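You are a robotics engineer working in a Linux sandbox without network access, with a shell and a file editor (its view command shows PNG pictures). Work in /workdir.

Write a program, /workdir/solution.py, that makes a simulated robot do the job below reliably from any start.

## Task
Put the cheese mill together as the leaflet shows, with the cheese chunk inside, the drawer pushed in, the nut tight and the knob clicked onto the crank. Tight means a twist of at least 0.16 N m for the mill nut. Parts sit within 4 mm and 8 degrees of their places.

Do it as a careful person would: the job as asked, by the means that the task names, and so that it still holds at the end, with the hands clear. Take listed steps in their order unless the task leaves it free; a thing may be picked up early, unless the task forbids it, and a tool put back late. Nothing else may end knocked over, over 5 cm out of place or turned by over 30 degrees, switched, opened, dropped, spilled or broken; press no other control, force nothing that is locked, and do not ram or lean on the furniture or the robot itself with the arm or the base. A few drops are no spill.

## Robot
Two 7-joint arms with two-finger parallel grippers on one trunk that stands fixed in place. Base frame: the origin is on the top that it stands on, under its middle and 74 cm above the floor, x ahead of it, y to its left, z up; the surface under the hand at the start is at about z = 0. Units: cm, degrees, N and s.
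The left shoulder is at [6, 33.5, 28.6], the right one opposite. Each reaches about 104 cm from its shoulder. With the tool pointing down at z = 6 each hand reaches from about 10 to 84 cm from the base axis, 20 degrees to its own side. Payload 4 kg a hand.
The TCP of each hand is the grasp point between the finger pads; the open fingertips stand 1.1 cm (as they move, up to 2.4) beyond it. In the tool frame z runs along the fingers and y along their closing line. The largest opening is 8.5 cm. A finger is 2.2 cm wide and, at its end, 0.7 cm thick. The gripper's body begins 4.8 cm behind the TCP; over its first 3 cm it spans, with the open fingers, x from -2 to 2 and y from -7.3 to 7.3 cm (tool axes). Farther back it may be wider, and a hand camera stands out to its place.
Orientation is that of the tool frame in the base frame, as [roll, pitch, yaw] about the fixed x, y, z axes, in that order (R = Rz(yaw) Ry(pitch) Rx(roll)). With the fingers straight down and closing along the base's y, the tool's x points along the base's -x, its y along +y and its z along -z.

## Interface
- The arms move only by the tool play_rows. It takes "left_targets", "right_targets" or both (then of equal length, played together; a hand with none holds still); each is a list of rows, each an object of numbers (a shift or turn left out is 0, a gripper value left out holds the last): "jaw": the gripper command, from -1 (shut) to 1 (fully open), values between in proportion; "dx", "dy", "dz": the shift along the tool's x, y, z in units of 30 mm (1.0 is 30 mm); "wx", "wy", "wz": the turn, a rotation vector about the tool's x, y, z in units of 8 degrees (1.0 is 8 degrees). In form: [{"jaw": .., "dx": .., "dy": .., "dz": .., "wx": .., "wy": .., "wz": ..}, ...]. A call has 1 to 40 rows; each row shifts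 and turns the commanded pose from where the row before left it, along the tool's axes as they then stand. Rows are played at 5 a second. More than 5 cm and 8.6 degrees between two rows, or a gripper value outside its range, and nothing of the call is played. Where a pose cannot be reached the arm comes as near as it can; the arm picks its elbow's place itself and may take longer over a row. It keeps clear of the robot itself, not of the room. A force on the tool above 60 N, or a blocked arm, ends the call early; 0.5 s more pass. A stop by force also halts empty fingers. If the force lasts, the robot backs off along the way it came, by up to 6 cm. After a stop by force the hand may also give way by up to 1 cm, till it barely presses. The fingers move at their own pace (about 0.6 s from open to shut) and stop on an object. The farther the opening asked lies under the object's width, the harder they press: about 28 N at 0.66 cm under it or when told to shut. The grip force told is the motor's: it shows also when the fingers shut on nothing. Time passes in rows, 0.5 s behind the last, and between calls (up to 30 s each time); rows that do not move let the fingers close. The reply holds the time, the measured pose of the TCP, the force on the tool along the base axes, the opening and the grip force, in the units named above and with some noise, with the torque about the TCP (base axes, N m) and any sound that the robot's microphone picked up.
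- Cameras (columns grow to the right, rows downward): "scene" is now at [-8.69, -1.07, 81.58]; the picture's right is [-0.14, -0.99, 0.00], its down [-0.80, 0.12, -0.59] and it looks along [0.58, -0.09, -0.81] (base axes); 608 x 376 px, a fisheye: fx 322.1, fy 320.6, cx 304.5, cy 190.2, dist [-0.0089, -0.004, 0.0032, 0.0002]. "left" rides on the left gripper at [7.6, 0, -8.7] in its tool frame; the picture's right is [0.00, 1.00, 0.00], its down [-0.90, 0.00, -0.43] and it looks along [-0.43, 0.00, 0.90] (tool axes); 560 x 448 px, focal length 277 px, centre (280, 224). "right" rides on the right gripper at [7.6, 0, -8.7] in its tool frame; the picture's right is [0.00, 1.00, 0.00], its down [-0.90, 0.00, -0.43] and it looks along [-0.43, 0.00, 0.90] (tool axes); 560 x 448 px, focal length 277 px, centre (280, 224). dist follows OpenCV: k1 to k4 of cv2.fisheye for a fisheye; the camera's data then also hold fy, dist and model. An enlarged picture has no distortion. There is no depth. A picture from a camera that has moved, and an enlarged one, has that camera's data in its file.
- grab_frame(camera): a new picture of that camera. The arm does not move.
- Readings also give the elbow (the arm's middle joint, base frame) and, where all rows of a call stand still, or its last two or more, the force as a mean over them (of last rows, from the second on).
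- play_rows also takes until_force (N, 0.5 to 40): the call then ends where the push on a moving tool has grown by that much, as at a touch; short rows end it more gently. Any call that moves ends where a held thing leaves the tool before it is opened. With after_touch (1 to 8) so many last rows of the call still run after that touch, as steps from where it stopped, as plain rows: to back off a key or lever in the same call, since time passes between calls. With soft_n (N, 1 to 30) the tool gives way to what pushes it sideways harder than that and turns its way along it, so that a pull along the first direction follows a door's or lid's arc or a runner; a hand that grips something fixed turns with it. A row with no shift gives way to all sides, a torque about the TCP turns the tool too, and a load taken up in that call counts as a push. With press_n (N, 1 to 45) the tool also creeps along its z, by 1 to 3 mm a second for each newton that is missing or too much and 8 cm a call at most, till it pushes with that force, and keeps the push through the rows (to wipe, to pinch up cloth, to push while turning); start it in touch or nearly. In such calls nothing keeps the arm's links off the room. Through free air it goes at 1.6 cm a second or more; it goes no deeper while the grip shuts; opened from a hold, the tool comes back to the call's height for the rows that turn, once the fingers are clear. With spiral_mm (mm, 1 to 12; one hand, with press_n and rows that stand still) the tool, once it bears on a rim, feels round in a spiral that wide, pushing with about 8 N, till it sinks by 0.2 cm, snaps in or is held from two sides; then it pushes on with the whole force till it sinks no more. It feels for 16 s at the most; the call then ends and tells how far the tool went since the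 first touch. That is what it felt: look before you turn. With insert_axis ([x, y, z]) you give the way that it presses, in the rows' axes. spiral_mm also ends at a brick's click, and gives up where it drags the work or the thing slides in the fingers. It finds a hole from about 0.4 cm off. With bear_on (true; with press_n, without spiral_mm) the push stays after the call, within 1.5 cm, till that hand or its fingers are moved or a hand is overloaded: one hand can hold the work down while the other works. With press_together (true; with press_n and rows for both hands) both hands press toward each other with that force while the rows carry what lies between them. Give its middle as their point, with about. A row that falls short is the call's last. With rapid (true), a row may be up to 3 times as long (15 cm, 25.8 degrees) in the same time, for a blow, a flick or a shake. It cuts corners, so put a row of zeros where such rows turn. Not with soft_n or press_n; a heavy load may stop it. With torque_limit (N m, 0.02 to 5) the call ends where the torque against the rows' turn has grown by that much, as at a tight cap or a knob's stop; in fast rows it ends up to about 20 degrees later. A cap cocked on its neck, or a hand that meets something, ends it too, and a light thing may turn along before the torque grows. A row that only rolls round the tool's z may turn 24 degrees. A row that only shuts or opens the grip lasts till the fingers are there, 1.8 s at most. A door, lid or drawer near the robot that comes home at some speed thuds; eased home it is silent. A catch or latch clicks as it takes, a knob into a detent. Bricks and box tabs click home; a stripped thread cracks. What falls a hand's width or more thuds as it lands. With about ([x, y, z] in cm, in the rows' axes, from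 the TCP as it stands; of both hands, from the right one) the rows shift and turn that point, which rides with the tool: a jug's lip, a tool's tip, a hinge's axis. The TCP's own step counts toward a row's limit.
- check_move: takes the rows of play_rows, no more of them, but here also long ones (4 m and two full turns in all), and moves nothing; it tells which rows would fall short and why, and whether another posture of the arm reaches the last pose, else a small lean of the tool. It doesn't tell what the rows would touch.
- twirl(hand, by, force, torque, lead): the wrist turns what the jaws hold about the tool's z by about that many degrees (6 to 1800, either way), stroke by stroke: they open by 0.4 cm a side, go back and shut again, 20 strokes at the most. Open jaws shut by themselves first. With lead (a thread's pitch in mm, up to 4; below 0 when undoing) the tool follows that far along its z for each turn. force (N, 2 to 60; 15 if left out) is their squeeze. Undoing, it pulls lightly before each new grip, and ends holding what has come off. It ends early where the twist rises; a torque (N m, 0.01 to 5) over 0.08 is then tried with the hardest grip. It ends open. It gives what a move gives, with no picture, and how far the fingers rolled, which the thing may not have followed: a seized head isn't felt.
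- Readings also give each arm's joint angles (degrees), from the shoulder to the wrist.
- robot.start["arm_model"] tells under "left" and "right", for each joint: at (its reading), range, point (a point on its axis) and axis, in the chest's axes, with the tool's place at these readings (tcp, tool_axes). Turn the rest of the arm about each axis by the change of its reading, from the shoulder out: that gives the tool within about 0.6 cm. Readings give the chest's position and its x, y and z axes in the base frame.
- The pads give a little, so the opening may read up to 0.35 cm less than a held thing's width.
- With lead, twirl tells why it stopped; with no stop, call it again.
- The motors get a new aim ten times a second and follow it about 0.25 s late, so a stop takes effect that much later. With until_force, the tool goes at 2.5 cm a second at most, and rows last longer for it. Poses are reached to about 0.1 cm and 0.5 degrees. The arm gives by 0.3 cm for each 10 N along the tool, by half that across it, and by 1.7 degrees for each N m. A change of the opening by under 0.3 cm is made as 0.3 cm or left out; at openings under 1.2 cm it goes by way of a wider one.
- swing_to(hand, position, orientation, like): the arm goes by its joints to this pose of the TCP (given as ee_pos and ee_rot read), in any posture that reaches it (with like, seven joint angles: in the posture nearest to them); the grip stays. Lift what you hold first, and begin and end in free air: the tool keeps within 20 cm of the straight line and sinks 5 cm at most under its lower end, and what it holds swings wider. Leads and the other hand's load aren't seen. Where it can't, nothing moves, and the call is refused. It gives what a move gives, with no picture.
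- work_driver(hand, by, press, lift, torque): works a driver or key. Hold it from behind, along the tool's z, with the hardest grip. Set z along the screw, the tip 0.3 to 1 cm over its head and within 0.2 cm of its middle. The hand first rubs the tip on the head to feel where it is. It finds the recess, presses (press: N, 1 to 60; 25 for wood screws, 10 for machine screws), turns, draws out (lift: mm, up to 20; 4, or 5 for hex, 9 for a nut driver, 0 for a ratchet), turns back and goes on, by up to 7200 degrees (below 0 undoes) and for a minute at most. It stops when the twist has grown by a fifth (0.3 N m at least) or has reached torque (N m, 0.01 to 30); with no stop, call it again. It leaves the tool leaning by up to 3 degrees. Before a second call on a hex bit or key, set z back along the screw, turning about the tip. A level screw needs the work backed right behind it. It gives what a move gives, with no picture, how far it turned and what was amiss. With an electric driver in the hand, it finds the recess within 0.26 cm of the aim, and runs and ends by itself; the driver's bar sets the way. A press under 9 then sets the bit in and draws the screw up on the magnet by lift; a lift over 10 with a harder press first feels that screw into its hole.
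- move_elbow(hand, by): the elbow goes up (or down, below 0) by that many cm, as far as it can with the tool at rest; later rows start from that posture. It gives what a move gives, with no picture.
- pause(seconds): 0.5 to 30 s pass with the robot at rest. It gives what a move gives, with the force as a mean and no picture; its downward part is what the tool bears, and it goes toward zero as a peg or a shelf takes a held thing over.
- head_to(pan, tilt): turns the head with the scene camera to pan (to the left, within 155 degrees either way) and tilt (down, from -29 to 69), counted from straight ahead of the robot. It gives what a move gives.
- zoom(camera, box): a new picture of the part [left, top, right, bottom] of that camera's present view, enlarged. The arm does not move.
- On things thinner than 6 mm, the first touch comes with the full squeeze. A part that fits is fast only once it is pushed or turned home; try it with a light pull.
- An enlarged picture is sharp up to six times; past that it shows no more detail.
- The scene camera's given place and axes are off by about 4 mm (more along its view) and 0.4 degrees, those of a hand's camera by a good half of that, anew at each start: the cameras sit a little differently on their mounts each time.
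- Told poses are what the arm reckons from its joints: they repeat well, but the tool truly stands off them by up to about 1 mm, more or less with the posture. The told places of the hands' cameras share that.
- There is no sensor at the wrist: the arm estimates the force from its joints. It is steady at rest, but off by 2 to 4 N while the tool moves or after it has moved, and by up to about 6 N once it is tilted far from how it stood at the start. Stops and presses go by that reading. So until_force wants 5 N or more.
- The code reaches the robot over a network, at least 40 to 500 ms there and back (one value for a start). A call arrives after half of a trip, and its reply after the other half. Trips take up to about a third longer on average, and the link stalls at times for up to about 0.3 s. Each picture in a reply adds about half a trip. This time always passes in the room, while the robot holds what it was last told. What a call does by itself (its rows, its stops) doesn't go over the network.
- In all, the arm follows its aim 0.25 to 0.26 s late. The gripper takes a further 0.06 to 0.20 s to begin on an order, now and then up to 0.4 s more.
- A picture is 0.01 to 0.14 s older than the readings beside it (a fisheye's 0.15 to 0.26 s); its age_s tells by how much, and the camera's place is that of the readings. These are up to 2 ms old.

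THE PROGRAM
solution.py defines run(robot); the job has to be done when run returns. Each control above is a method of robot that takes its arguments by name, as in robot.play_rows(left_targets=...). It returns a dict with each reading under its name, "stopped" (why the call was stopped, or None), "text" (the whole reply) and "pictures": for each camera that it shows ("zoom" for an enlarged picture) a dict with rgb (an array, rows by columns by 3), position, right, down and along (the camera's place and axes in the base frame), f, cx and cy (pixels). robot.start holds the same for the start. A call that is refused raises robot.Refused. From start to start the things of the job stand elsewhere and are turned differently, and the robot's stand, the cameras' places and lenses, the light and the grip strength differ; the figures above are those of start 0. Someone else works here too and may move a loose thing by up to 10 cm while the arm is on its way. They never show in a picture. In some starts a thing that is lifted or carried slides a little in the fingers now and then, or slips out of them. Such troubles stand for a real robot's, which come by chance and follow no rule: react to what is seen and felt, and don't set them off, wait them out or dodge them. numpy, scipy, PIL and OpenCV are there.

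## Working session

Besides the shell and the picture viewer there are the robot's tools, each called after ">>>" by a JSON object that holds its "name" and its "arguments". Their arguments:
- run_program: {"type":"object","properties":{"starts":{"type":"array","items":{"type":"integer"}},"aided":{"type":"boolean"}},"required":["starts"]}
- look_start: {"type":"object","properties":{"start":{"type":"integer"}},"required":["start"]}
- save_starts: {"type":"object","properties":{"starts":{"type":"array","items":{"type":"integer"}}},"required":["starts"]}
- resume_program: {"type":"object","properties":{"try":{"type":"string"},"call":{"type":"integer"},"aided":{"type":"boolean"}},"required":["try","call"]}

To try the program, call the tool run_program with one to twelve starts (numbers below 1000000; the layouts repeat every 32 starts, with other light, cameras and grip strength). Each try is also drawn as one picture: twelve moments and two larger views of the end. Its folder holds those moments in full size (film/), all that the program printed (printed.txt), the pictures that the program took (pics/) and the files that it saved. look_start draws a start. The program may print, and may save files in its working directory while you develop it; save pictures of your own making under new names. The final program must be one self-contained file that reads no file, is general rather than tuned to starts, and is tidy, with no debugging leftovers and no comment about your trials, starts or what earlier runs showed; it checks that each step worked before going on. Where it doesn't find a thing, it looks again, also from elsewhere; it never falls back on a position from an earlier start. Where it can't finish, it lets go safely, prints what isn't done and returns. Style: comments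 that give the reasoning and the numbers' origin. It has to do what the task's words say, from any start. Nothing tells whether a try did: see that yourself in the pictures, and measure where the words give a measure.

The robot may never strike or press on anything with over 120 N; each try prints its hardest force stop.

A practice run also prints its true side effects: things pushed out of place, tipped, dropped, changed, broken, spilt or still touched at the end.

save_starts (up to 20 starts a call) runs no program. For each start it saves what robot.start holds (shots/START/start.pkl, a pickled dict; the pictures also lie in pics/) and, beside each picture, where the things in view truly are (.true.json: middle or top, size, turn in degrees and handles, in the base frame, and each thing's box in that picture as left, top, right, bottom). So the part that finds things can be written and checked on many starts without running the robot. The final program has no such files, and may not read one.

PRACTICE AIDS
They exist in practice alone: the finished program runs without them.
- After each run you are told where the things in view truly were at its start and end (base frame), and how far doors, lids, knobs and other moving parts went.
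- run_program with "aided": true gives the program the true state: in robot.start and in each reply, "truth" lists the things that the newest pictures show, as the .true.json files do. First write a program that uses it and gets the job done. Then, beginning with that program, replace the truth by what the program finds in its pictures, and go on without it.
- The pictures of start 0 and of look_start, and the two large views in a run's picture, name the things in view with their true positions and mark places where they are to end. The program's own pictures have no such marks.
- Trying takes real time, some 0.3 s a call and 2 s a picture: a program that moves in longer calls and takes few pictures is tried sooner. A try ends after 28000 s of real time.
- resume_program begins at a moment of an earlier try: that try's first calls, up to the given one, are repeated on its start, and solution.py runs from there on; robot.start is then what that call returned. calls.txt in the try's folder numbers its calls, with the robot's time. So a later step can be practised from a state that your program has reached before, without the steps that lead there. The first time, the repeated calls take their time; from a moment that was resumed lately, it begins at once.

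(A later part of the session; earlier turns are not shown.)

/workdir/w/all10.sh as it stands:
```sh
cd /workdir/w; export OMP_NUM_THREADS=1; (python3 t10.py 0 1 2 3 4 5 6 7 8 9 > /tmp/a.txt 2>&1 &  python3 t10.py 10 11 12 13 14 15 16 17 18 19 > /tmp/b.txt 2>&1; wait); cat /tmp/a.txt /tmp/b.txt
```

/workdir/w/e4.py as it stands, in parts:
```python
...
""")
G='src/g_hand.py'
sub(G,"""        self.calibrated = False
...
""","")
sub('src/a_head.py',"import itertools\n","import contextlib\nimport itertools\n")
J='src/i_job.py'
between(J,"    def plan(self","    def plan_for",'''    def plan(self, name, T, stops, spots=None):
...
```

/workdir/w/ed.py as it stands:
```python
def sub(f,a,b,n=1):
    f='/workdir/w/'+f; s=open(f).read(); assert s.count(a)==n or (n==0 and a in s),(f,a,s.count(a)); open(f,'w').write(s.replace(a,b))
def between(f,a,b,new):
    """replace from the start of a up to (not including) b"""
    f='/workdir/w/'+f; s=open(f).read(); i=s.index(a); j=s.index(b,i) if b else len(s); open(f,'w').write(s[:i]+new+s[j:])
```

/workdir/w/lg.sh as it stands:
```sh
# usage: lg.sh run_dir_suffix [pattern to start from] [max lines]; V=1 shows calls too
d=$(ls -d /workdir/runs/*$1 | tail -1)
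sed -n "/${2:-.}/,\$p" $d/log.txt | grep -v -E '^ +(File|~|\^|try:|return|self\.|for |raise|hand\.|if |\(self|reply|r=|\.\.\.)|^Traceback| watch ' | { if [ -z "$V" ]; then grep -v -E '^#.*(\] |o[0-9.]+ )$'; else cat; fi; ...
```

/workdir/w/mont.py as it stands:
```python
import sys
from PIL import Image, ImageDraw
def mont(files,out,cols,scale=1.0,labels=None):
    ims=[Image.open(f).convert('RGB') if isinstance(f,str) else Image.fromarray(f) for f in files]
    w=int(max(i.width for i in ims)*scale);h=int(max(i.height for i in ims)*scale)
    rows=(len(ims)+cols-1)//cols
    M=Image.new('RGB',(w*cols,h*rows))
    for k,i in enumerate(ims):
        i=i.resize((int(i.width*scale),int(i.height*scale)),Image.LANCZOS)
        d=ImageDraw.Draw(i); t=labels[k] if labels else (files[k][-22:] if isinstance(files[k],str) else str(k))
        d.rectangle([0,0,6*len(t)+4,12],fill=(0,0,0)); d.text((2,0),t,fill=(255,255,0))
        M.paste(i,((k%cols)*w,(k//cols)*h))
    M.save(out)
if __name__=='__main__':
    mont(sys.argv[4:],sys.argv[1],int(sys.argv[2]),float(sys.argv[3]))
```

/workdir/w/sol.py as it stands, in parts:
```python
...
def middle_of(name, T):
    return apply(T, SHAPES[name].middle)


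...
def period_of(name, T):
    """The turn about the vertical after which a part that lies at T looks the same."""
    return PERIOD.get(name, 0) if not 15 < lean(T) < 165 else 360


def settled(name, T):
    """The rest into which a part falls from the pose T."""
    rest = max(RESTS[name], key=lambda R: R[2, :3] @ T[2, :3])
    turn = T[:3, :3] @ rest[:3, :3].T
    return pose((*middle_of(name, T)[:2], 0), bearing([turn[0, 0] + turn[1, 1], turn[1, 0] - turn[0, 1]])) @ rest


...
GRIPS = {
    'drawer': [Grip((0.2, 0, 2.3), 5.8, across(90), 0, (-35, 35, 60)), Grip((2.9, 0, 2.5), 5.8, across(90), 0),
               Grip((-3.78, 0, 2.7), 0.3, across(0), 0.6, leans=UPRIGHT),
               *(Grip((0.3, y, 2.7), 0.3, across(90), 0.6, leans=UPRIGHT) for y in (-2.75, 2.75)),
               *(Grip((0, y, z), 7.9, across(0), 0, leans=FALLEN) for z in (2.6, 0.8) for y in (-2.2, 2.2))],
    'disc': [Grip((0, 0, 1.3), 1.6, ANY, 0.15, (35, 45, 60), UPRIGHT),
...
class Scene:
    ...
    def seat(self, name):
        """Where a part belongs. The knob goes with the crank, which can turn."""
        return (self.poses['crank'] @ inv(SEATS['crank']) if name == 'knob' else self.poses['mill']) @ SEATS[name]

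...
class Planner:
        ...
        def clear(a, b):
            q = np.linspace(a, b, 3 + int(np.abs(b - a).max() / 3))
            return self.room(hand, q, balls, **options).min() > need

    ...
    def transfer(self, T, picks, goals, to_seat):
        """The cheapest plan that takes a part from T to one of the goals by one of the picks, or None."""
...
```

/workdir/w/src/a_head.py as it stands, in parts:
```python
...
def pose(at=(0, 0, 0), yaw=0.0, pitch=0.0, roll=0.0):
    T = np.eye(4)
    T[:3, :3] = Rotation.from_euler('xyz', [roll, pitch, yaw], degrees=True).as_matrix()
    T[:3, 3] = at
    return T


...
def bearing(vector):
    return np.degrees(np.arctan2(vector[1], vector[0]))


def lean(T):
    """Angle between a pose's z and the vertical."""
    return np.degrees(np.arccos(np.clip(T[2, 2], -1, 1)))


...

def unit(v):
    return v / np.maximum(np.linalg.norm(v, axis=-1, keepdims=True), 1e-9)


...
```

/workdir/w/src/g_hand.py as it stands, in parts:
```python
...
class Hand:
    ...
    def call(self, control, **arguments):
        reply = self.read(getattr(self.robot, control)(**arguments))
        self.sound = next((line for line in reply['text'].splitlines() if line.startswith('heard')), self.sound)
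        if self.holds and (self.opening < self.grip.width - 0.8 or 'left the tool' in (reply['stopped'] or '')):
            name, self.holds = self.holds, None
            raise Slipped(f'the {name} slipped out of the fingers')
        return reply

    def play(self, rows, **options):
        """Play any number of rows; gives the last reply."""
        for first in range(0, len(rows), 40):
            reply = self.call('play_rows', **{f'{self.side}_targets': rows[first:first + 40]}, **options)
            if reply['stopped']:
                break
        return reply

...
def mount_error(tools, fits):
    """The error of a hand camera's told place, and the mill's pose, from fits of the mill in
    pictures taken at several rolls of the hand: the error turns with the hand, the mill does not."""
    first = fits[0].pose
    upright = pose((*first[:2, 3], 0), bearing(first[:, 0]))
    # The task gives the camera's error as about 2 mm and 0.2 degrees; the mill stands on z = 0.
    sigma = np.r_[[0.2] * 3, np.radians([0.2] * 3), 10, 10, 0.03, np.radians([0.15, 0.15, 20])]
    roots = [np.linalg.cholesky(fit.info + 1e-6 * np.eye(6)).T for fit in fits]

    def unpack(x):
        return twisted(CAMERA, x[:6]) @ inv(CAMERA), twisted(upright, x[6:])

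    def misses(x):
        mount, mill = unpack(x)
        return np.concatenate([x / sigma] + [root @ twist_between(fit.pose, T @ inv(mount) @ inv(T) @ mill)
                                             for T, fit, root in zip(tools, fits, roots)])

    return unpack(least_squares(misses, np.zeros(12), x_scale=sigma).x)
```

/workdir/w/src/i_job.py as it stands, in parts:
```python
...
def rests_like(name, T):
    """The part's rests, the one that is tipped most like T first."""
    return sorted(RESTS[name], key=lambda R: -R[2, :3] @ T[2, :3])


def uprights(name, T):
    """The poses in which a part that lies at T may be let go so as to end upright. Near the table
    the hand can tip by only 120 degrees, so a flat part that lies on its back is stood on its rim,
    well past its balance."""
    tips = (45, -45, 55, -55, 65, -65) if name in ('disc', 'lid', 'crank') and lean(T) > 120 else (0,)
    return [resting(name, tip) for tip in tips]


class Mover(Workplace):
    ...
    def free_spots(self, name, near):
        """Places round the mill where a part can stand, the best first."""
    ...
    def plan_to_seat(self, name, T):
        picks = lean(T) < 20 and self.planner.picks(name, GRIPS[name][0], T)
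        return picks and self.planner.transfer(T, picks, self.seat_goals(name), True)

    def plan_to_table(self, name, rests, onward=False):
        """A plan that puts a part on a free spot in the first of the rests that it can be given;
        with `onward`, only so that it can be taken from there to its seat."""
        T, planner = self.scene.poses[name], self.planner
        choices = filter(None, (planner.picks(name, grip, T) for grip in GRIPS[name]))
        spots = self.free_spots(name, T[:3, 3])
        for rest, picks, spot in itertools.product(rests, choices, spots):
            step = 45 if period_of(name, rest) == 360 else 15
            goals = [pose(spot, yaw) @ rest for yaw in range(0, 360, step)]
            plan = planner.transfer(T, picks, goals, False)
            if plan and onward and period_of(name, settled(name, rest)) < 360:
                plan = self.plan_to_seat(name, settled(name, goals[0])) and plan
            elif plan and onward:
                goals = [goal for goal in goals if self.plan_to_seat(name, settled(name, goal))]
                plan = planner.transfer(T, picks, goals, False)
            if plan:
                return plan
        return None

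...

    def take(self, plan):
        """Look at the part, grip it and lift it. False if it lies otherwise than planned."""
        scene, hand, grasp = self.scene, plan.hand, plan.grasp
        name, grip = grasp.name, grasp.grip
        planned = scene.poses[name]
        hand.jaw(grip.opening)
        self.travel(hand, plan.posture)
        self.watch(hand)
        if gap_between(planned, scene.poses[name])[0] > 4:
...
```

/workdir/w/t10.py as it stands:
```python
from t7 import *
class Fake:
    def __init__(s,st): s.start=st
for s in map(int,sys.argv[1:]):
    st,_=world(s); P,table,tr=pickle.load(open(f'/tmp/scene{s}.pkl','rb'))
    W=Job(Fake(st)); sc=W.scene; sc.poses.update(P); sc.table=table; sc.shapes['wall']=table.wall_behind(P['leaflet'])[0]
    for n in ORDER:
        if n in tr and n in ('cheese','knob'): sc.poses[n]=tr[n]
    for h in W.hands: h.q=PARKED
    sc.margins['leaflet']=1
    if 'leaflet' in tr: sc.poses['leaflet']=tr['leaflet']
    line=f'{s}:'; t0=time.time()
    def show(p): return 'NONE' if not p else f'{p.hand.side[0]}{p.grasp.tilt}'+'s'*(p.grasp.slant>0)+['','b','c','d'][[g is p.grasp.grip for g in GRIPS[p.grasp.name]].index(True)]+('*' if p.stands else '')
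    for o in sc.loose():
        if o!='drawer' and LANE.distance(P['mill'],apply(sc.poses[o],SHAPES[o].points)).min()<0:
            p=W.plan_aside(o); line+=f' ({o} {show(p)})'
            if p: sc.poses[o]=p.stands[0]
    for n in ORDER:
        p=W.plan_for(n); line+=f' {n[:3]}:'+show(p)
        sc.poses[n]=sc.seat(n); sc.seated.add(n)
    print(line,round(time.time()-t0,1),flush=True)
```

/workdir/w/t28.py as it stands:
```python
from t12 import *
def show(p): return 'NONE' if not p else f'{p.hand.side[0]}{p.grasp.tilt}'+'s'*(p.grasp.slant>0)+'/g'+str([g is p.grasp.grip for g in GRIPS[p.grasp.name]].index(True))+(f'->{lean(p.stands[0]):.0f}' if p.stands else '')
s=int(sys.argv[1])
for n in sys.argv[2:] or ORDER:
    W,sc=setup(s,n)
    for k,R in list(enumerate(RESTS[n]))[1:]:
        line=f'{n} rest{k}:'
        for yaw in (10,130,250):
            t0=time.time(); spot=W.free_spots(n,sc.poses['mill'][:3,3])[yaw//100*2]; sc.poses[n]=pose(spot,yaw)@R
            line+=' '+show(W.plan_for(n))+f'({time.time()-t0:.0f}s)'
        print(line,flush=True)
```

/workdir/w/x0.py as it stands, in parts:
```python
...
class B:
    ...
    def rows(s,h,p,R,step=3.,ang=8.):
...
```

```bash
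cd /workdir/w; cat > e5.py <<'EOF'
from ed import *
between('src/i_job.py','    def plan_to_table(self','    def take(self','''    def plan_to_table(self, name, T, rest, spots, onward=None):
        """A plan that takes a part from T into a rest on one of the spots, or None. `onward`
        tells from which poses its way goes on."""
        planner, step = self.planner, 45 if period_of(name, rest) == 360 else 15
        places = [[pose(spot, yaw) @ rest for yaw in range(0, 360, step)] for spot in spots]
        for picks in filter(None, (planner.picks(name, grip, T) for grip in GRIPS[name])):
            for goals in places:
                if onward and planner.transfer(T, picks, goals, False):
                    if period_of(name, settled(name, rest)) == 360:
                        goals[:] = [goal for goal in goals if onward(name, settled(name, goal))]
                    elif not onward(name, settled(name, goals[0])):
                        goals.clear()
                plan = planner.transfer(T, picks, goals, False)
                if plan:
                    return plan
        return None

    def plan_upright(self, name, T, spots=None):
        """A plan that sets a part up on one of the spots, or where it lies, ready for its seat."""
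        spots = spots or [middle_of(name, T) * [1, 1, 0]]
        return first(self.plan_to_table(name, T, rest, spots, self.plan_to_seat) for rest in uprights(name, T))

    def plan_aside(self, name):
        T = self.scene.poses[name]
        return self.plan_to_table(name, T, rests_like(name, T)[0], self.free_spots(name, T[:3, 3]))

    def plan_for(self, name):
        """The next leg of a part's way: to its seat; or else upright onto the table; or else turned
        so that it can be set up; or else just into the open."""
        T = self.scene.poses[name]
        spots, rests = self.free_spots(name, T[:3, 3]), rests_like(name, T)
        rests = [rest for rest in rests if 20 < lean(rest) < lean(T) - 40] + rests[:int(lean(T) > 20)]
        return (self.plan_to_seat(name, T) or self.plan_upright(name, T, spots)
                or first(self.plan_to_table(name, T, rest, spots[:4], self.plan_upright) for rest in rests)
                or self.plan_aside(name))

''')
sub('src/a_head.py','def unit(v):','''def first(results):
    """The first result that is not None, worked out no further than that."""
    return next(filter(None, results), None)


def unit(v):''')
sub('src/g_hand.py','''        for first in range(0, len(rows), 40):
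            reply = self.call('play_rows', **{f'{self.side}_targets': rows[first:first + 40]}, **options)''','''        for k in range(0, len(rows), 40):
            reply = self.call('play_rows', **{f'{self.side}_targets': rows[k:k + 40]}, **options)''')
sub('src/g_hand.py','''    first = fits[0].pose
    upright = pose((*first[:2, 3], 0), bearing(first[:, 0]))''','''    upright = pose((*fits[0].pose[:2, 3], 0), bearing(fits[0].pose[:, 0]))''')
sub('t28.py',"+f'({time.time()-t0:.0f}s)'","+f'({time.time()-t0:.0f}s{\"\" if not p or not p.stands else \"/\"+str(len(p.stands))})'")
sub('t28.py',"line+=' '+show(W.plan_for(n))","p=W.plan_for(n); line+=' '+show(p)")
EOF
python3 e5.py; sh build.sh; export OMP_NUM_THREADS=1; (timeout 550 python3 t28.py 2 drawer disc cheese barrel > /tmp/a.txt 2>&1 & timeout 550 python3 t28.py 2 plate lid crank nut knob > /tmp/b.txt 2>&1; wait); cat /tmp/a.txt /tmp/b.txt
```

```text
drawer rest1: l-45/g6->0(2s/8) l60/g6->0(2s/8) l60/g6->0(2s/8)
drawer rest2: r0/g5->90(11s/5) r-45/g5->0(2s/8) r-35/g5->0(2s/8)
drawer rest3: r-20/g6->90(11s/6) r-45/g6->90(12s/6) r-35/g6->90(14s/7)
drawer rest4: r60/g0->0(8s/8) l60/g0->0(2s/8) r45/g0->0(2s/8)
disc rest1: l-45/g1->45(1s/8) r-20/g1->65(4s/8) r60/g1->45(1s/8)
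cheese rest1: l45/g0->0(2s/8) r0/g0->90(13s/6) r60/g0->0(2s/8)
cheese rest2: r60/g0->0(6s/8) l45/g0->0(2s/8) l60/g0->0(2s/8)
barrel rest1: l45/g0->0(2s/24) r0/g0->90(11s/6) r60/g0->0(2s/24)
plate rest1: l-35/g0->0(1s/24) r-45/g0->0(1s/24) r0/g0->111(5s/6)
lid rest1: l-45/g1->65(8s/8) r60/g1->65(8s/8) l60/g1->65(9s/8)
crank rest1: r-45/g2->55(5s/8) r-45/g2->55(3s/8) r60/g2->55(4s/8)
nut rest1: l-45/g0->0(2s/24) r45/g0->0(1s/24) l0/g0->90(15s/4)
knob rest1: l-35/g0->0(1s/24) r-45/g0->0(1s/24) r0/g0->95(13s/5)
knob rest2: l35/g0->0(2s/24) r-45/g0->0(2s/24) r0/g0->78(16s/6)
knob rest3: l-45/g0->95(15s/5) r-45/g0->95(10s/5) r0/g0->180(13s/24)
```

```bash
cd /workdir/w; timeout 570 sh all10.sh
```

```text
0: (disc r0*) dra:r0 dis:r45 che:r10 bar:r35 pla:l20 lid:l35 cra:l0 nut:r0 kno:l0* 15.0
1: dra:r20 dis:r45 che:r10 bar:r35 pla:l10 lid:r35 cra:l0 nut:l0 kno:l60* 7.0
2: dra:l20 dis:l45 che:l10 bar:l35 pla:r35 lid:r35 cra:l0 nut:r0 kno:r60* 6.6
3: (crank l0*) dra:l35 dis:r45 che:l-20 bar:l45 pla:l20 lid:l20 cra:l10 nut:l0 kno:l20* 11.0
4: (knob l10*) dra:l0 dis:r45 che:r10 bar:l45 pla:l20 lid:l35 cra:l10 nut:l0 kno:r45* 8.1
5: (knob l20*) dra:l35 dis:r45 che:l10 bar:l45 pla:l35 lid:l35 cra:l10 nut:l0 kno:r60* 9.2
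6: (lid l0*) dra:r20 dis:r45 che:r10 bar:l45 pla:l20 lid:l35 cra:l0 nut:r0 kno:r60* 8.3
7: dra:r0 dis:r45 che:r10 bar:r35 pla:l10 lid:l35 cra:l0 nut:l0 kno:l10* 19.1
8: (disc l10*) dra:l20 dis:l45 che:r20 bar:l35 pla:l10 lid:r20 cra:r0 nut:l0 kno:r-45* 6.8
9: (disc l0*) dra:l20 dis:l45 che:l35 bar:l45 pla:l20 lid:r20 cra:r0 nut:r0 kno:l-35* 6.9
10: dra:l0 dis:r60 che:r20* bar:l35 pla:r35 lid:l35 cra:l0 nut:r-10* kno:l-45* 12.2
11: (nut l0*) dra:r35* dis:l45 che:r10 bar:l45 pla:r35 lid:r20 cra:r0 nut:l0 kno:l60* 8.1
12: dra:l-35* dis:r45 che:l20 bar:r35 pla:l20 lid:l20 cra:l0 nut:l0 kno:l45* 8.4
13: dra:l0 dis:r45 che:r0* bar:l45 pla:l20 lid:l20 cra:l0 nut:r0 kno:r60* 8.6
14: (cheese r0*) (lid l0*) dra:r0 dis:l45 che:r10 bar:r35 pla:l35 lid:l35 cra:l0 nut:l0 kno:r60* 8.0
15: (knob l20b*) dra:r0c* dis:r45 che:r20 bar:l45 pla:l20 lid:l20 cra:l0 nut:l0 kno:l45* 8.4
16: (lid l0*) dra:l0 dis:r45 che:r20 bar:l35 pla:r35 lid:r20 cra:r0 nut:r0 kno:r45* 7.6
17: dra:r10* dis:r45 che:r45 bar:l45 pla:l35 lid:l35 cra:l-45s* nut:l10* kno:r-20s* 19.5
18: (plate l0*) dra:l20 dis:l45s che:l10* bar:l35 pla:l35 lid:r20 cra:r0 nut:l0 kno:r60* 8.5
19: dra:r20 dis:r45 che:r45s bar:l35 pla:r20 lid:l35 cra:l0 nut:r0 kno:l60* 6.7
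```

```bash
cd /workdir; cat solution.py
rm -rf w/src_ctx6; cp -r w/src w/src_ctx6
```

```text
import sys; sys.path.insert(0,'/workdir/w')
import devrun
def run(robot): devrun.main(robot)
```

>>> {"name": "run_program", "arguments": {"starts": [0,7,9,15], "aided": true}}

```text
start 0: the program ran to its end; ended at 833 s after 417 calls; force stops 0; side effects: none; picture: runs/023_start0/film.png
truly, at the start (base frame, cm): mill drawer middle [22.8, 34.5, 1.7], turned 159.0 degrees; grating disc middle [15.8, 8.4, 0.8], turned -26.0 degrees; cheese chunk middle [45.3, 22.1, 1.7], turned -104.0 degrees; mill barrel middle [32.5, 17.4, 3.5], turned -119.0 degrees; press plate middle [31.2, -24.2, 3.3], turned -63.0 degrees; mill lid middle [20.1, -21.1, 1.3], turned 32.0 degrees; mill crank middle [6.8, -15.0, 0.9], turned -84.0 degrees; crank knob middle [36.5, -15.2, 1.3], turned -46.0 degrees; mill nut middle [34.0, -33.6, 0.7], turned 7.0 degrees; leaflet middle [56.8, -5.8, 13.3], turned -98.0 degrees
truly, at the end (base frame, cm): mill drawer middle [31.5, 0.0, 2.7], turned -90.0 degrees; grating disc middle [33.0, 0.0, 6.6], turned -72.0 degrees; cheese chunk middle [33.0, -1.9, 7.7], turned -90.0 degrees; mill barrel middle [33.0, 0.0, 9.5], turned -116.0 degrees; press plate middle [33.0, 0.0, 12.7], turned -90.0 degrees; mill lid middle [33.0, 0.0, 13.7], turned -13.0 degrees; mill crank middle [33.0, -3.3, 15.9], turned -90.0 degrees; crank knob middle [33.0, -7.3, 17.0], turned 37.0 degrees; mill nut middle [33.0, 0.0, 16.8], turned 37.0 degrees

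start 7: the program ran to its end; ended at 796 s after 363 calls; force stops 0; side effects: none; picture: runs/023_start7/film.png
truly, at the start (base frame, cm): mill drawer middle [14.1, 9.0, 1.7], turned 75.0 degrees; grating disc middle [38.0, 22.8, 0.8], turned 13.0 degrees; cheese chunk middle [12.7, 20.5, 1.7], turned -146.0 degrees; mill barrel middle [35.9, 33.4, 3.5], turned -164.0 degrees; press plate middle [28.1, -11.5, 3.3], turned -155.0 degrees; mill lid middle [37.0, -22.8, 1.3], turned 38.0 degrees; mill crank middle [37.1, 13.4, 0.9], turned 171.0 degrees; crank knob middle [4.1, -16.7, 1.3], turned -81.0 degrees; mill nut middle [25.0, -20.6, 0.7], turned 45.0 degrees; leaflet middle [60.8, 3.5, 13.3], turned -91.0 degrees
truly, at the end (base frame, cm): mill drawer middle [31.5, 0.0, 2.7], turned -90.0 degrees; grating disc middle [33.0, 0.1, 6.6], turned 30.0 degrees; cheese chunk middle [33.0, -2.0, 7.7], turned -90.0 degrees; mill barrel middle [33.0, 0.1, 9.5], turned -134.0 degrees; press plate middle [33.0, 0.1, 12.7], turned 150.0 degrees; mill lid middle [33.0, 0.1, 13.7], turned 38.0 degrees; mill crank middle [33.0, -3.2, 15.9], turned -90.0 degrees; crank knob middle [33.0, -7.2, 16.9], turned 85.0 degrees; mill nut middle [33.0, 0.0, 16.8], turned 76.0 degrees; leaflet middle [60.8, 3.5, 13.3], turned -91.0 degrees
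EXC Trouble('the left arm stopped 1.4 cm short: None')

start 9: the program ran to its end; ended at 815 s after 345 calls; force stops 0; side effects: none; picture: runs/023_start9/film.png
truly, at the start (base frame, cm): mill drawer middle [49.0, 16.2, 1.7], turned 90.0 degrees; grating disc middle [64.5, 16.8, 0.8], turned -27.0 degrees; cheese chunk middle [81.6, 2.1, 1.7], turned 116.0 degrees; mill barrel middle [90.8, 0.5, 3.5], turned 103.0 degrees; press plate middle [42.9, -15.6, 3.3], turned -11.0 degrees; mill lid middle [68.3, -13.9, 1.3], turned -13.0 degrees; mill crank middle [28.1, 11.5, 0.9], turned -3.0 degrees; crank knob middle [41.6, 24.9, 1.3], turned -2.0 degrees; mill nut middle [38.2, 2.0, 0.7], turned -41.0 degrees; leaflet middle [60.0, -30.9, 13.3], turned 180.0 degrees
truly, at the end (base frame, cm): mill drawer middle [60.0, -1.5, 2.7], turned -180.0 degrees; grating disc middle [60.0, -2.9, 6.6], turned -38.0 degrees; cheese chunk middle [58.1, -3.0, 7.7], turned -179.0 degrees; mill barrel middle [60.0, -2.9, 9.5], turned 37.0 degrees; press plate middle [60.0, -3.0, 12.7], turned 60.0 degrees; mill lid middle [60.1, -2.9, 13.7], turned 3.0 degrees; mill crank middle [56.7, -2.9, 15.9], turned 179.0 degrees; crank knob middle [52.8, -2.9, 17.0], turned 119.0 degrees; mill nut middle [60.0, -3.0, 16.8], turned -55.0 degrees; leaflet middle [60.0, -30.9, 13.3], turned 180.0 degrees
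EXC Trouble('the left arm stopped 1.8 cm short: None')

start 15: the program ran to its end; ended at 1054 s after 554 calls; force stops 0; side effects: none; picture: runs/023_start15/film.png
truly, at the start (base frame, cm): mill drawer middle [38.2, -9.1, 1.7], turned 168.0 degrees; grating disc middle [17.5, 15.4, 0.8], turned 170.0 degrees; cheese chunk middle [8.9, 2.3, 1.7], turned 41.0 degrees; mill barrel middle [36.5, 17.2, 3.5], turned 2.0 degrees; press plate middle [31.6, -21.5, 3.3], turned 90.0 degrees; mill lid middle [32.4, -34.1, 1.3], turned 94.0 degrees; mill crank middle [10.2, -22.4, 0.9], turned -96.0 degrees; crank knob middle [17.0, -3.3, 1.3], turned 77.0 degrees; mill nut middle [22.8, -28.9, 0.7], turned 129.0 degrees; leaflet middle [53.8, -10.1, 13.3], turned -89.0 degrees
truly, at the end (base frame, cm): mill drawer middle [26.5, -5.0, 2.7], turned -90.0 degrees; grating disc middle [28.0, -5.0, 6.6], turned -145.0 degrees; mill barrel middle [27.9, -4.9, 9.5], turned -39.0 degrees; press plate middle [28.0, -5.0, 12.7], turned 89.0 degrees; mill lid middle [28.0, -4.9, 13.7], turned 109.0 degrees; mill crank middle [28.0, -8.3, 15.9], turned -91.0 degrees; crank knob middle [27.9, -12.2, 17.0], turned -29.0 degrees; mill nut middle [28.0, -5.0, 16.8], turned 143.0 degrees
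```

```bash
cd /workdir; for s in 7 9; do tail -22 runs/023_start$s/log.txt | cut -c1-170 | grep -v '^  '; done; for s in 0 7 9 15; do echo == $s; grep -E '^(check|!!|< False|push left|pressed|[a-z]+ left)' runs/023_start$s/log.txt | tr '\n' ';' | sed -E 's/ +/ /g'; echo; done
```

```text
!! Trouble in press_knob : the left arm stopped 1.4 cm short: None
!! Trouble in fit : the left arm stopped 1.4 cm short: None
Traceback (most recent call last):
sol.Trouble: the left arm stopped 1.4 cm short: None

!! Trouble in press_knob : the left arm stopped 1.8 cm short: None
!! Trouble in fit : the left arm stopped 1.8 cm short: None
Traceback (most recent call last):
sol.Trouble: the left arm stopped 1.8 cm short: None

== 0
< False;< False;drawer left [0.03 0.09 0.08];push left -0.03 [-0. 0. -1.];check drawer 0.91 0.32 [-0.08 0.02 0.07] 0.9;disc left [ 0.04 -0.06 -0.02];check disc 0.89 0.68 [-0.09 -0.04 -0.11] 0.1;cheese left [-0.01 0.03 -0.02];check cheese 0.95 0.89 [-0.03 0.11 0.12] 0.2;barrel left [ 0.04 0.02 -0.11];check barrel 0.84 0.57 [-0.08 -0.03 -0.15] 0.9;plate left [-0. 0.07 -0.03];check plate 0.96 0.7 [-0.09 0.12 0.18] 0.6;lid left [ 0.03 -0. 0.12];check lid 1.0 0.99 [-0.04 0.04 0.13] 0.2;crank left [ 0. 0.01 -0.04];check crank 0.64 0.97 [-0.04 -0.04 0.11] 4.2;nut left [ 0. 0.08 -0.05];check nut 0.85 1.0 [ 0.08 -0.12 0.2 ] 1.6;< False;< False;knob left [ 0. -0.05 0.06];pressed 15 [ 0.06 -0.11 -0.19];check knob 0.92 1.0 [ 0.02 -0.11 -0.02] 1.7;
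== 7
drawer left [ 0.02 -0.03 0.04];push left -0.04 [ 0. 0. -1.];check drawer 0.93 0.34 [-0.07 -0.08 0.09] 1.1;disc left [ 0.05 -0.02 -0.04];check disc 0.94 0.65 [-0.06 0.07 -0.06] 0.2;cheese left [ 0. -0.02 -0.02];check cheese 0.96 0.91 [ 0.01 -0.02 0.11] 0.3;barrel left [ 0. 0.03 -0.04];check barrel 0.83 0.6 [-0.04 0.06 -0.09] 0.1;plate left [-0.04 0.02 -0. ];check plate 0.94 0.71 [-0.02 0.12 -0.08] 0.3;lid left [0.02 0.05 0.08];check lid 0.98 0.96 [-0.03 0.13 0.23] 0.0;crank left [0.01 0.05 0.26];check crank 0.52 0.62 [ 0.05 -0.49 0.04] 1.7;nut left [ 0.06 -0.06 0.3 ];nut left [ 0.08 -0.05 0.04];check nut 0.91 1.0 [-0.17 -0.05 0.14] 1.7;knob left [ 0.04 -0.05 0.07];pressed 15 [ 0.11 -0.01 -0.22];pressed 25 [ 0.18 -0.07 -0.36];!! Trouble in press_knob : the left arm stopped 1.4 cm short: None;!! Trouble in fit : the left arm stopped 1.4 cm short: None;
== 9
drawer left [-0.02 0.07 0.1 ];push left -0.15 [ 0. -0.34 -0.94];check drawer 0.99 0.39 [-0.13 -0.19 -0.02] 1.1;disc left [-0.04 0.06 -0.16];check disc 0.94 0.68 [ 0.04 -0.11 -0.15] 0.3;cheese left [ 0.02 -0.03 -0.07];check cheese 1.0 1.0 [ 0.13 -0.09 0.26] 0.6;barrel left [ 0.04 -0. 0.01];check barrel 0.83 0.61 [-0.01 -0.13 -0.13] 0.2;plate left [-0.03 -0.01 -0.03];check plate 0.94 0.91 [-0.03 -0.1 -0.08] 0.9;lid left [-0.02 0.01 0.08];check lid 1.0 1.0 [ 0.02 -0.01 0.08] 0.0;crank left [ 0. -0.01 0.05];check crank 0.92 0.47 [-0.19 0.16 -0.09] 2.3;nut left [ 0.04 0.01 -0.03];check nut 0.93 1.0 [0.08 0.04 0.17] 0.2;knob left [ 0.03 -0.03 0.1 ];pressed 15 [ 0.04 -0.13 -0.18];pressed 25 [ 0.03 -0.24 -0.34];!! Trouble in press_knob : the left arm stopped 1.8 cm short: None;!! Trouble in fit : the left arm stopped 1.8 cm short: None;
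== 15
< False;drawer left [-0.01 0.03 0.11];push left -0.02 [-0. 0. -1.];check drawer 0.9 0.32 [-0.12 0.11 0.09] 1.1;disc left [-0. -0.02 -0.07];check disc 0.89 0.66 [-0.15 0.02 -0.1 ] 0.2;cheese left [-0.01 0.04 -0.02];check cheese 0.94 0.89 [-0.02 0.19 0.12] 0.7;barrel left [-0.04 -0.06 -0.07];check barrel 0.56 0.62 [-0.04 0.09 -0.04] 0.6;plate left [-0. 0.05 -0.07];check plate 0.84 0.87 [-0.03 0.1 -0.07] 0.1;lid left [0. 0.05 0.06];check lid 0.94 0.98 [0. 0.1 0.11] 0.2;crank left [-0.02 0.01 -0.05];check crank 0.52 0.91 [-0.11 -0.12 -0.02] 2.4;nut left [ 0.07 -0.1 -0.06];check nut 0.92 1.0 [-0.06 0.09 0.09] 2.4;< False;< False;< False;< False;< False;knob left [ 0.02 -0.03 0.1 ];pressed 15 [ 0.13 0.14 -0.19];pressed 25 [ 0.2 0.14 -0.31];check knob 0.99 1.0 [-0.02 0.15 0.06] 3.1;
```

View /workdir/runs/023_start15/film.png

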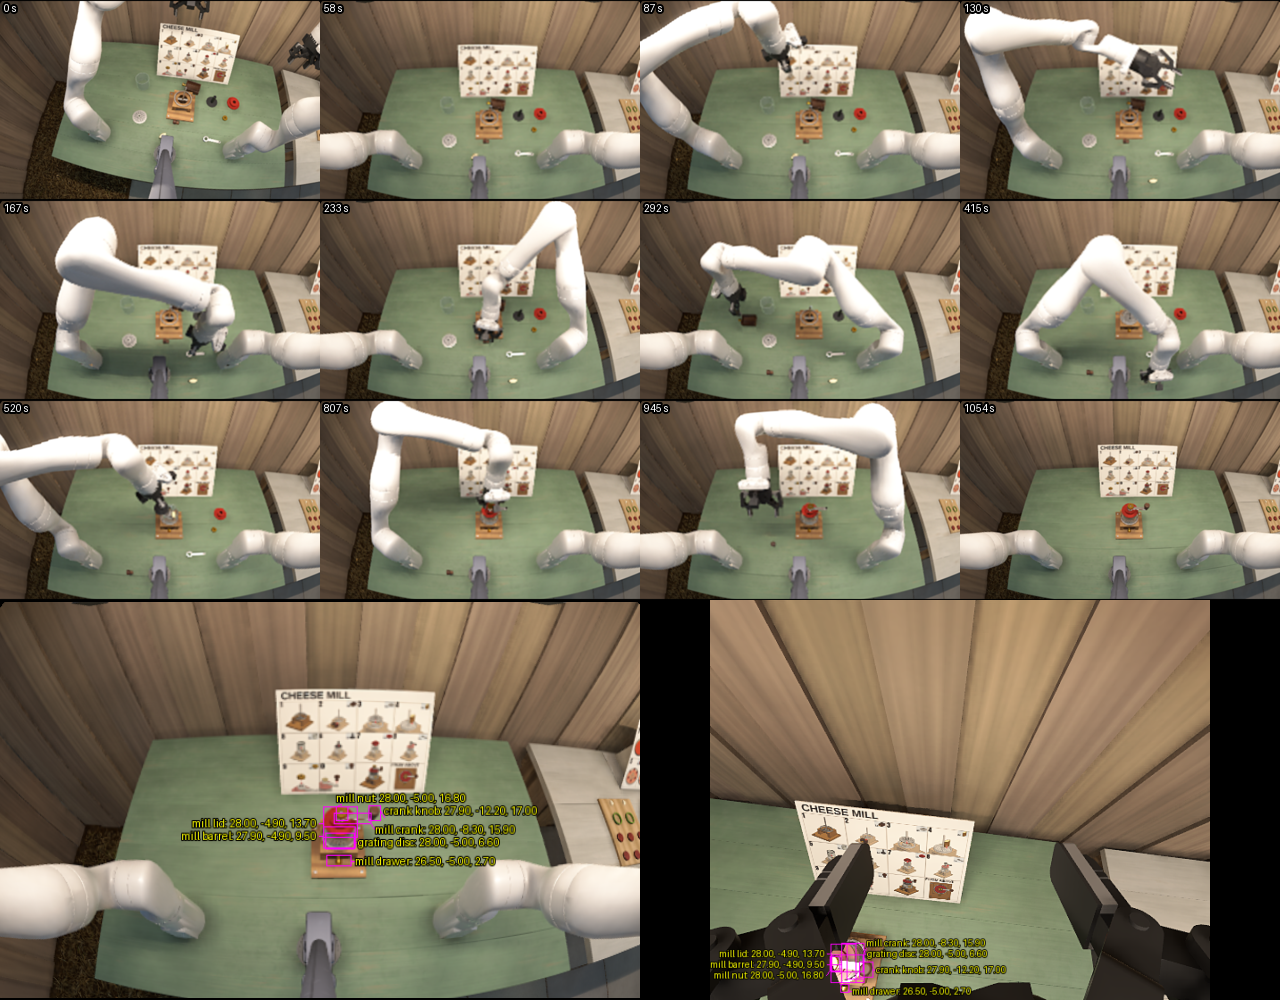

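```bash
cd /workdir; for s in 7 9; do V=1 W=190 sh w/lg.sh 023_start$s '> press_knob' 14; done; echo; W=140 sh w/lg.sh 023_start15 '> fit knob' 70
```

```text
> press_knob left
#359 t787 l jaw-1.00  [33.07 -7.15 25.05] [179.7 0.5 -59.1] F[-2 2 -1] o0.0 
#360 t789 l 6r  [33.05 -6.99 21.78] [-179.9 0.3 -59.1] F[-1 2 3] o0.0 
#361 t791 l 10r {'press_n': 15} [33.09 -7.06 20.82] [-179.7 0 -59.0] F[-1 5 15] o0.0 
pressed 15 [ 0.11 -0.01 -0.22]
#362 t794 l 10r {'press_n': 25} [33.16 -7.12 20.68] [-179.8 -0.5 -58.9] F[-2 5 24] o0.0 heard: snap
pressed 25 [ 0.18 -0.07 -0.36]
#363 t796 l 4r  [32.88 -7.02 21.67] [179.8 -0.1 -58.9] F[-3 3 1] o0.0 
!! Trouble in press_knob : the left arm stopped 1.4 cm short: None
!! Trouble in fit : the left arm stopped 1.4 cm short: None
sol.Trouble: the left arm stopped 1.4 cm short: None

> press_knob left
#341 t806 l jaw-1.00  [52.85 -2.85 24.97] [-179.9 0.4 -31.6] F[-1 1 -0] o0.0 
#342 t808 l 6r  [52.80 -2.91 21.89] [-179.9 0.4 -31.7] F[-2 -0 -0] o0.0 
#343 t811 l 10r {'press_n': 15} [52.86 -3.07 20.88] [-179.9 -0.3 -31.7] F[-3 1 15] o0.0 
pressed 15 [ 0.04 -0.13 -0.18]
#344 t814 l 10r {'press_n': 25} [52.85 -3.18 20.72] [179.9 -0.6 -31.7] F[-6 1 24] o0.0 heard: snap
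pressed 25 [ 0.03 -0.24 -0.34]
#345 t815 l 4r  [52.78 -2.70 21.23] [-179.9 0.1 -31.7] F[-1 -0 -0] o0.0 
!! Trouble in press_knob : the left arm stopped 1.8 cm short: None
!! Trouble in fit : the left arm stopped 1.8 cm short: None
sol.Trouble: the left arm stopped 1.8 cm short: None


> fit knob
> take knob right w2.5 tilt 0 slant 0 seat False
   fit120 inspect knob sup 0.50 seen 1.00 [1.15 12.66 1.45] [-176.8 85.0 -82.5] moved [-0.04 0.02 -0.01] 1.9deg err[0.03 0.20 0.11]
> search_for knob
> identify knob 
   fit121 identify knob sup 0.35 seen 1.00 [0.81 12.41 1.48] [-180.0 85.0 -94.4] moved [0.00 0 0.01] 0.4deg
   fit122 identify knob sup 0.49 seen 1.00 [1.13 12.58 0.82] [-6.7 75.3 87.6] moved [0.32 0.17 -0.64] 21.7deg
   fit123 identify knob sup 0.55 seen 1.00 [1.13 12.56 0.87] [0 77.7 94.1] moved [0.00 0.01 0.02] 0.3deg
   fit124 identify knob sup 0.71 seen 1.00 [1.15 12.63 0.70] [2.2 70.7 98.1] moved [0.03 0.07 -0.16] 7.4deg
   fit125 identify knob sup 0.55 seen 1.00 [1.13 12.56 0.86] [0.0 77.7 94.1] moved [-0.01 -0.02 0.02] 0.5deg
   fit126 identify knob sup 0.71 seen 1.00 [1.15 12.63 0.70] [2.9 70.6 98.9] moved [0.02 0.05 -0.15] 7.3deg
   fit127 identify knob sup 0.25 seen 1.00 [0.89 14.91 0] [0 0 0.3] moved [0.02 -0.05 0] 0.3deg
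   fit128 identify knob sup 0.38 seen 1.00 [0.76 14.79 -0.77] [-0.7 4.8 0.7] moved [-0.12 -0.17 -0.77] 4.9deg
   fit129 identify knob sup 0.36 seen 1.00 [1.12 12.21 1.45] [-180.0 85.0 -87.0] moved [0.00 0 0] 0.1deg
   fit130 identify knob sup 0.33 seen 1.00 [1.11 12.23 1.01] [-136.3 88.3 -44.3] moved [-0.01 0.02 -0.45] 4.1deg
< False
> take knob right w2.5 tilt 10 slant 0 seat False
   fit132 inspect knob sup 0.68 seen 1.00 [1.16 12.64 0.72] [3.8 70.6 99.2] moved [0.01 -0.02 0.02] 0.3deg err[0.03 0.09 0.03]
   fit133 inspect knob sup 0.67 seen 1.00 [1.17 12.72 0.78] [3.5 70.6 98.9] moved [0.01 0.09 0.06] 0.1deg err[0.04 0.18 0.09]
> set_down right 
   fit134 see_load knob sup 0.88 seen 0.80 [14.02 11.69 15.10] [-0.1 83.5 44.7] moved [0.01 -0.01 0.15] 5.8deg err[0.11 0.18 0.08]
   fit135 see_load knob sup 0.89 seen 0.80 [13.96 11.80 2.29] [-0.4 77.6 44.0] moved [-0.01 0.02 -0.01] 0.5deg err[0.15 0.16 0.12]
> take knob right w2.5 tilt -35 slant 0 seat False
   fit137 inspect knob sup 0.92 seen 1.00 [13.86 11.64 0.88] [-1.0 77.7 44.2] moved [0.01 0.05 0.05] 0.8deg err[0.03 0.02 0.01]
   fit138 inspect knob sup 0.97 seen 1.00 [13.92 11.73 0.83] [-0.2 77.7 44.6] moved [0.05 0.09 -0.06] 0.4deg err[0.09 0.10 -0.05]
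> set_down right 
   fit139 see_load knob sup 1.00 seen 0.82 [15.01 12.80 13.98] [-0.2 -0.3 -165.3] moved [-0.02 -0.04 -0.07] 0.2deg err[-0.08 -0.01 0.13]
   fit140 see_load knob sup 1.00 seen 0.82 [15.08 12.76 1.49] [-0.1 -0.1 -164.6] moved [0.04 0.02 -0.04] 0.2deg err[-0.01 -0.04 0.04]
> take knob right w2.5 tilt 0 slant 0 seat True
   fit142 inspect knob sup 0.54 seen 1.00 [15.20 12.86 -0.01] [0 0 -162.6] moved [-0.07 0 -0.01] 2.4deg err[0.10 0.06 -0.06]
> search_for knob
> identify knob 
   fit143 identify knob sup 0.74 seen 1.00 [15.13 12.87 -0.01] [0.0 0 0.4] moved [0 -0.04 -0.02] 0.9deg
   fit144 identify knob sup 0.74 seen 1.00 [15.10 12.89 0] [0.4 1.0 -0.8] moved [-0.03 -0.02 -0.01] 1.1deg
   fit145 identify knob sup 0.75 seen 1.00 [15.13 12.87 -0.01] [0.0 0 0.1] moved [0.01 0 -0.02] 0.2deg
   fit146 identify knob sup 0.74 seen 1.00 [15.10 12.89 0] [0.4 1.0 0.2] moved [-0.02 0.02 -0.01] 1.1deg
< False
> take knob right w2.5 tilt 0 slant 0 seat True
   fit148 inspect knob sup 0.54 seen 1.00 [15.15 12.77 -0.02] [0.0 0 1.7] moved [0.01 0.07 0] 1.5deg err[0.05 -0.03 -0.07]
> search_for knob
> identify knob 
   fit149 identify knob sup 0.67 seen 1.00 [15.14 12.87 -0.01] [0.0 0 -0.3] moved [0.01 -0.04 -0.01] 0.3deg
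   fit150 identify knob sup 0.79 seen 1.00 [15.16 12.92 -0.02] [1.4 -0.5 -1.1] moved [0.02 0 -0.03] 1.5deg
   fit151 identify knob sup 0.68 seen 1.00 [15.15 12.87 0] [0.0 0 1.0] moved [-0.01 0 -0.02] 0.6deg
   fit152 identify knob sup 0.77 seen 1.00 [15.16 12.92 -0.01] [1.4 -0.5 -0.2] moved [0.01 0.05 -0.03] 1.6deg
< False
> take knob right w2.5 tilt 0 slant 0 seat True
   fit154 inspect knob sup 0.50 seen 1.00 [15.10 12.81 -0.01] [0.0 0 1.9] moved [-0.01 0.01 0] 0.9deg err[0 0.01 -0.06]
> search_for knob
> identify knob 
   fit155 identify knob sup 0.68 seen 1.00 [15.13 12.86 -0.02] [0.0 0 1.1] moved [-0.01 0 -0.03] 1.0deg
   fit156 identify knob sup 0.75 seen 1.00 [15.15 12.92 -0.04] [1.7 -0.6 -1.0] moved [0 0.05 -0.05] 2.1deg
   fit157 identify knob sup 0.68 seen 1.00 [15.13 12.86 -0.02] [0.0 0 -0.4] moved [0.01 -0.05 -0.03] 0.2deg
   fit158 identify knob sup 0.77 seen 1.00 [15.15 12.92 -0.04] [1.8 -0.6 -1.5] moved [0.02 0 -0.05] 2.1deg
< False
> take knob right w2.5 tilt 0 slant 0 seat True
   fit160 inspect knob sup 0.53 seen 1.00 [15.09 12.79 -0.02] [0.0 0 6.2] moved [0.02 0.14 -0.01] 5.1deg err[-0.01 -0.01 -0.07]
> search_for knob
> identify knob 
   fit161 identify knob sup 0.79 seen 1.00 [15.14 12.86 -0.01] [0.0 0 0.4] moved [0.01 -0.03 -0.02] 1.0deg
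   fit162 identify knob sup 0.73 seen 1.00 [15.15 12.90 -0.02] [1.5 -0.6 -1.5] moved [0.02 0.02 -0.03] 1.8deg
   fit163 identify knob sup 0.76 seen 1.00 [15.14 12.86 0] [0.0 0 -0.4] moved [-0.02 -0.01 -0.02] 0.2deg
   fit164 identify knob sup 0.73 seen 1.00 [15.15 12.90 -0.02] [1.5 -0.6 -1.0] moved [-0.01 0.03 -0.03] 1.8deg
< False
> take knob right w2.5 tilt 0 slant 0 seat True
   fit166 inspect knob sup 0.91 seen 1.00 [15.15 12.90 0] [0.0 0 0] moved [0.03 0.14 0] 0.4deg err[0.05 0.10 -0.05]
   fit167 inspect knob sup 0.85 seen 1.00 [15.16 12.92 0.05] [0.0 0 -0.4] moved [0.01 0.03 0.05] 0.8deg err[0.06 0.12 0]
> insert right
   fit168 see_seat crank sup 0.92 seen 0.47 [28.04 -4.90 14.97] [-0.1 0.1 -91.2] moved [-0.01 0.10 0] 1.2deg
   fit169 see_load knob sup 0.94 seen 0.78 [27.94 -11.97 18.72] [0.2 0.1 -15.5] moved [0.09 0.05 0.07] 0.3deg err[0.14 0.13 0.07]
```

```bash
cd /workdir; d=runs/023_start15; python3 w/mont.py /tmp/m.png 3 0.75 $d/fit120_*.jpg $d/fit132_*.jpg $d/fit137_*.jpg $d/fit142_*.jpg $d/fit154_*.jpg $d/fit166_*.jpg; cat w/rp.py; cat w/opt.py | head -60
```

```text
from dev import *
def replay(f):
    rgb,eye,axes,fo,centre,n,T,res,hands,poses=pickle.load(open(f,'rb'))
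    v=View(dict(rgb=rgb,position=eye,right=axes[0],down=axes[1],along=axes[2],f=fo,cx=centre[0]+.5,cy=centre[1]+.5))
    if not hands:
        C=np.eye(4); C[:3]=np.c_[axes.T,eye]; hands={0:(C@inv(CAMERA),8.5)}
    h=min(hands.values(),key=lambda h:np.linalg.norm(h[0][:3,3]-eye)); v.blockers=[(finger_shape(h[1]),h[0])]
    return v,n,T,res,h,poses
def ps(T): return str(T[:3,3])+str(Rotation.from_matrix(T[:3,:3]).as_euler('xyz',degrees=True).round(1))
from rp import *
import glob,re,os
def collect(name,pat,runs='0*',minsup=0):
    out=[]
    for j in sorted(glob.glob(f'/workdir/runs/{runs}/fit*_{name}.jpg')):
        if re.search(pat,os.path.basename(j)):
            f=os.path.dirname(j)+'/'+os.path.basename(j).split('_')[0]+'.pkl'
            if os.path.exists(f): out.append((j[14:],)+replay(f))
    return out
def descend(mk,p,steps,data,rounds=3,loose=None):
    """data: list of [view,T,others]"""
    def score(p,keep=False):
        sh=mk(**p); F=[refine([v],sh,T,looseness(T,**(loose or dict(height=.03))),0.15,o) for v,T,o in data]
        if keep:
            for d,f in zip(data,F): d[1]=f.pose
        return np.mean([f.support for f in F]),F
    best,_=score(p,True)
    for r in range(rounds):
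        for k,s in steps.items():
            for d in (s,-s):
                ok=False
                while True:
                    q=dict(p); q[k]=round(p[k]+d/(1+(r==rounds-1)),3); sc,_=score(q)
                    if sc>best+.001: best,p,ok=sc,q,True
                    else: break
                if ok: break
        best,F=score(p,True); print(round(best,3),p,flush=True)
    print(np.array([f.support for f in F])); return p
```

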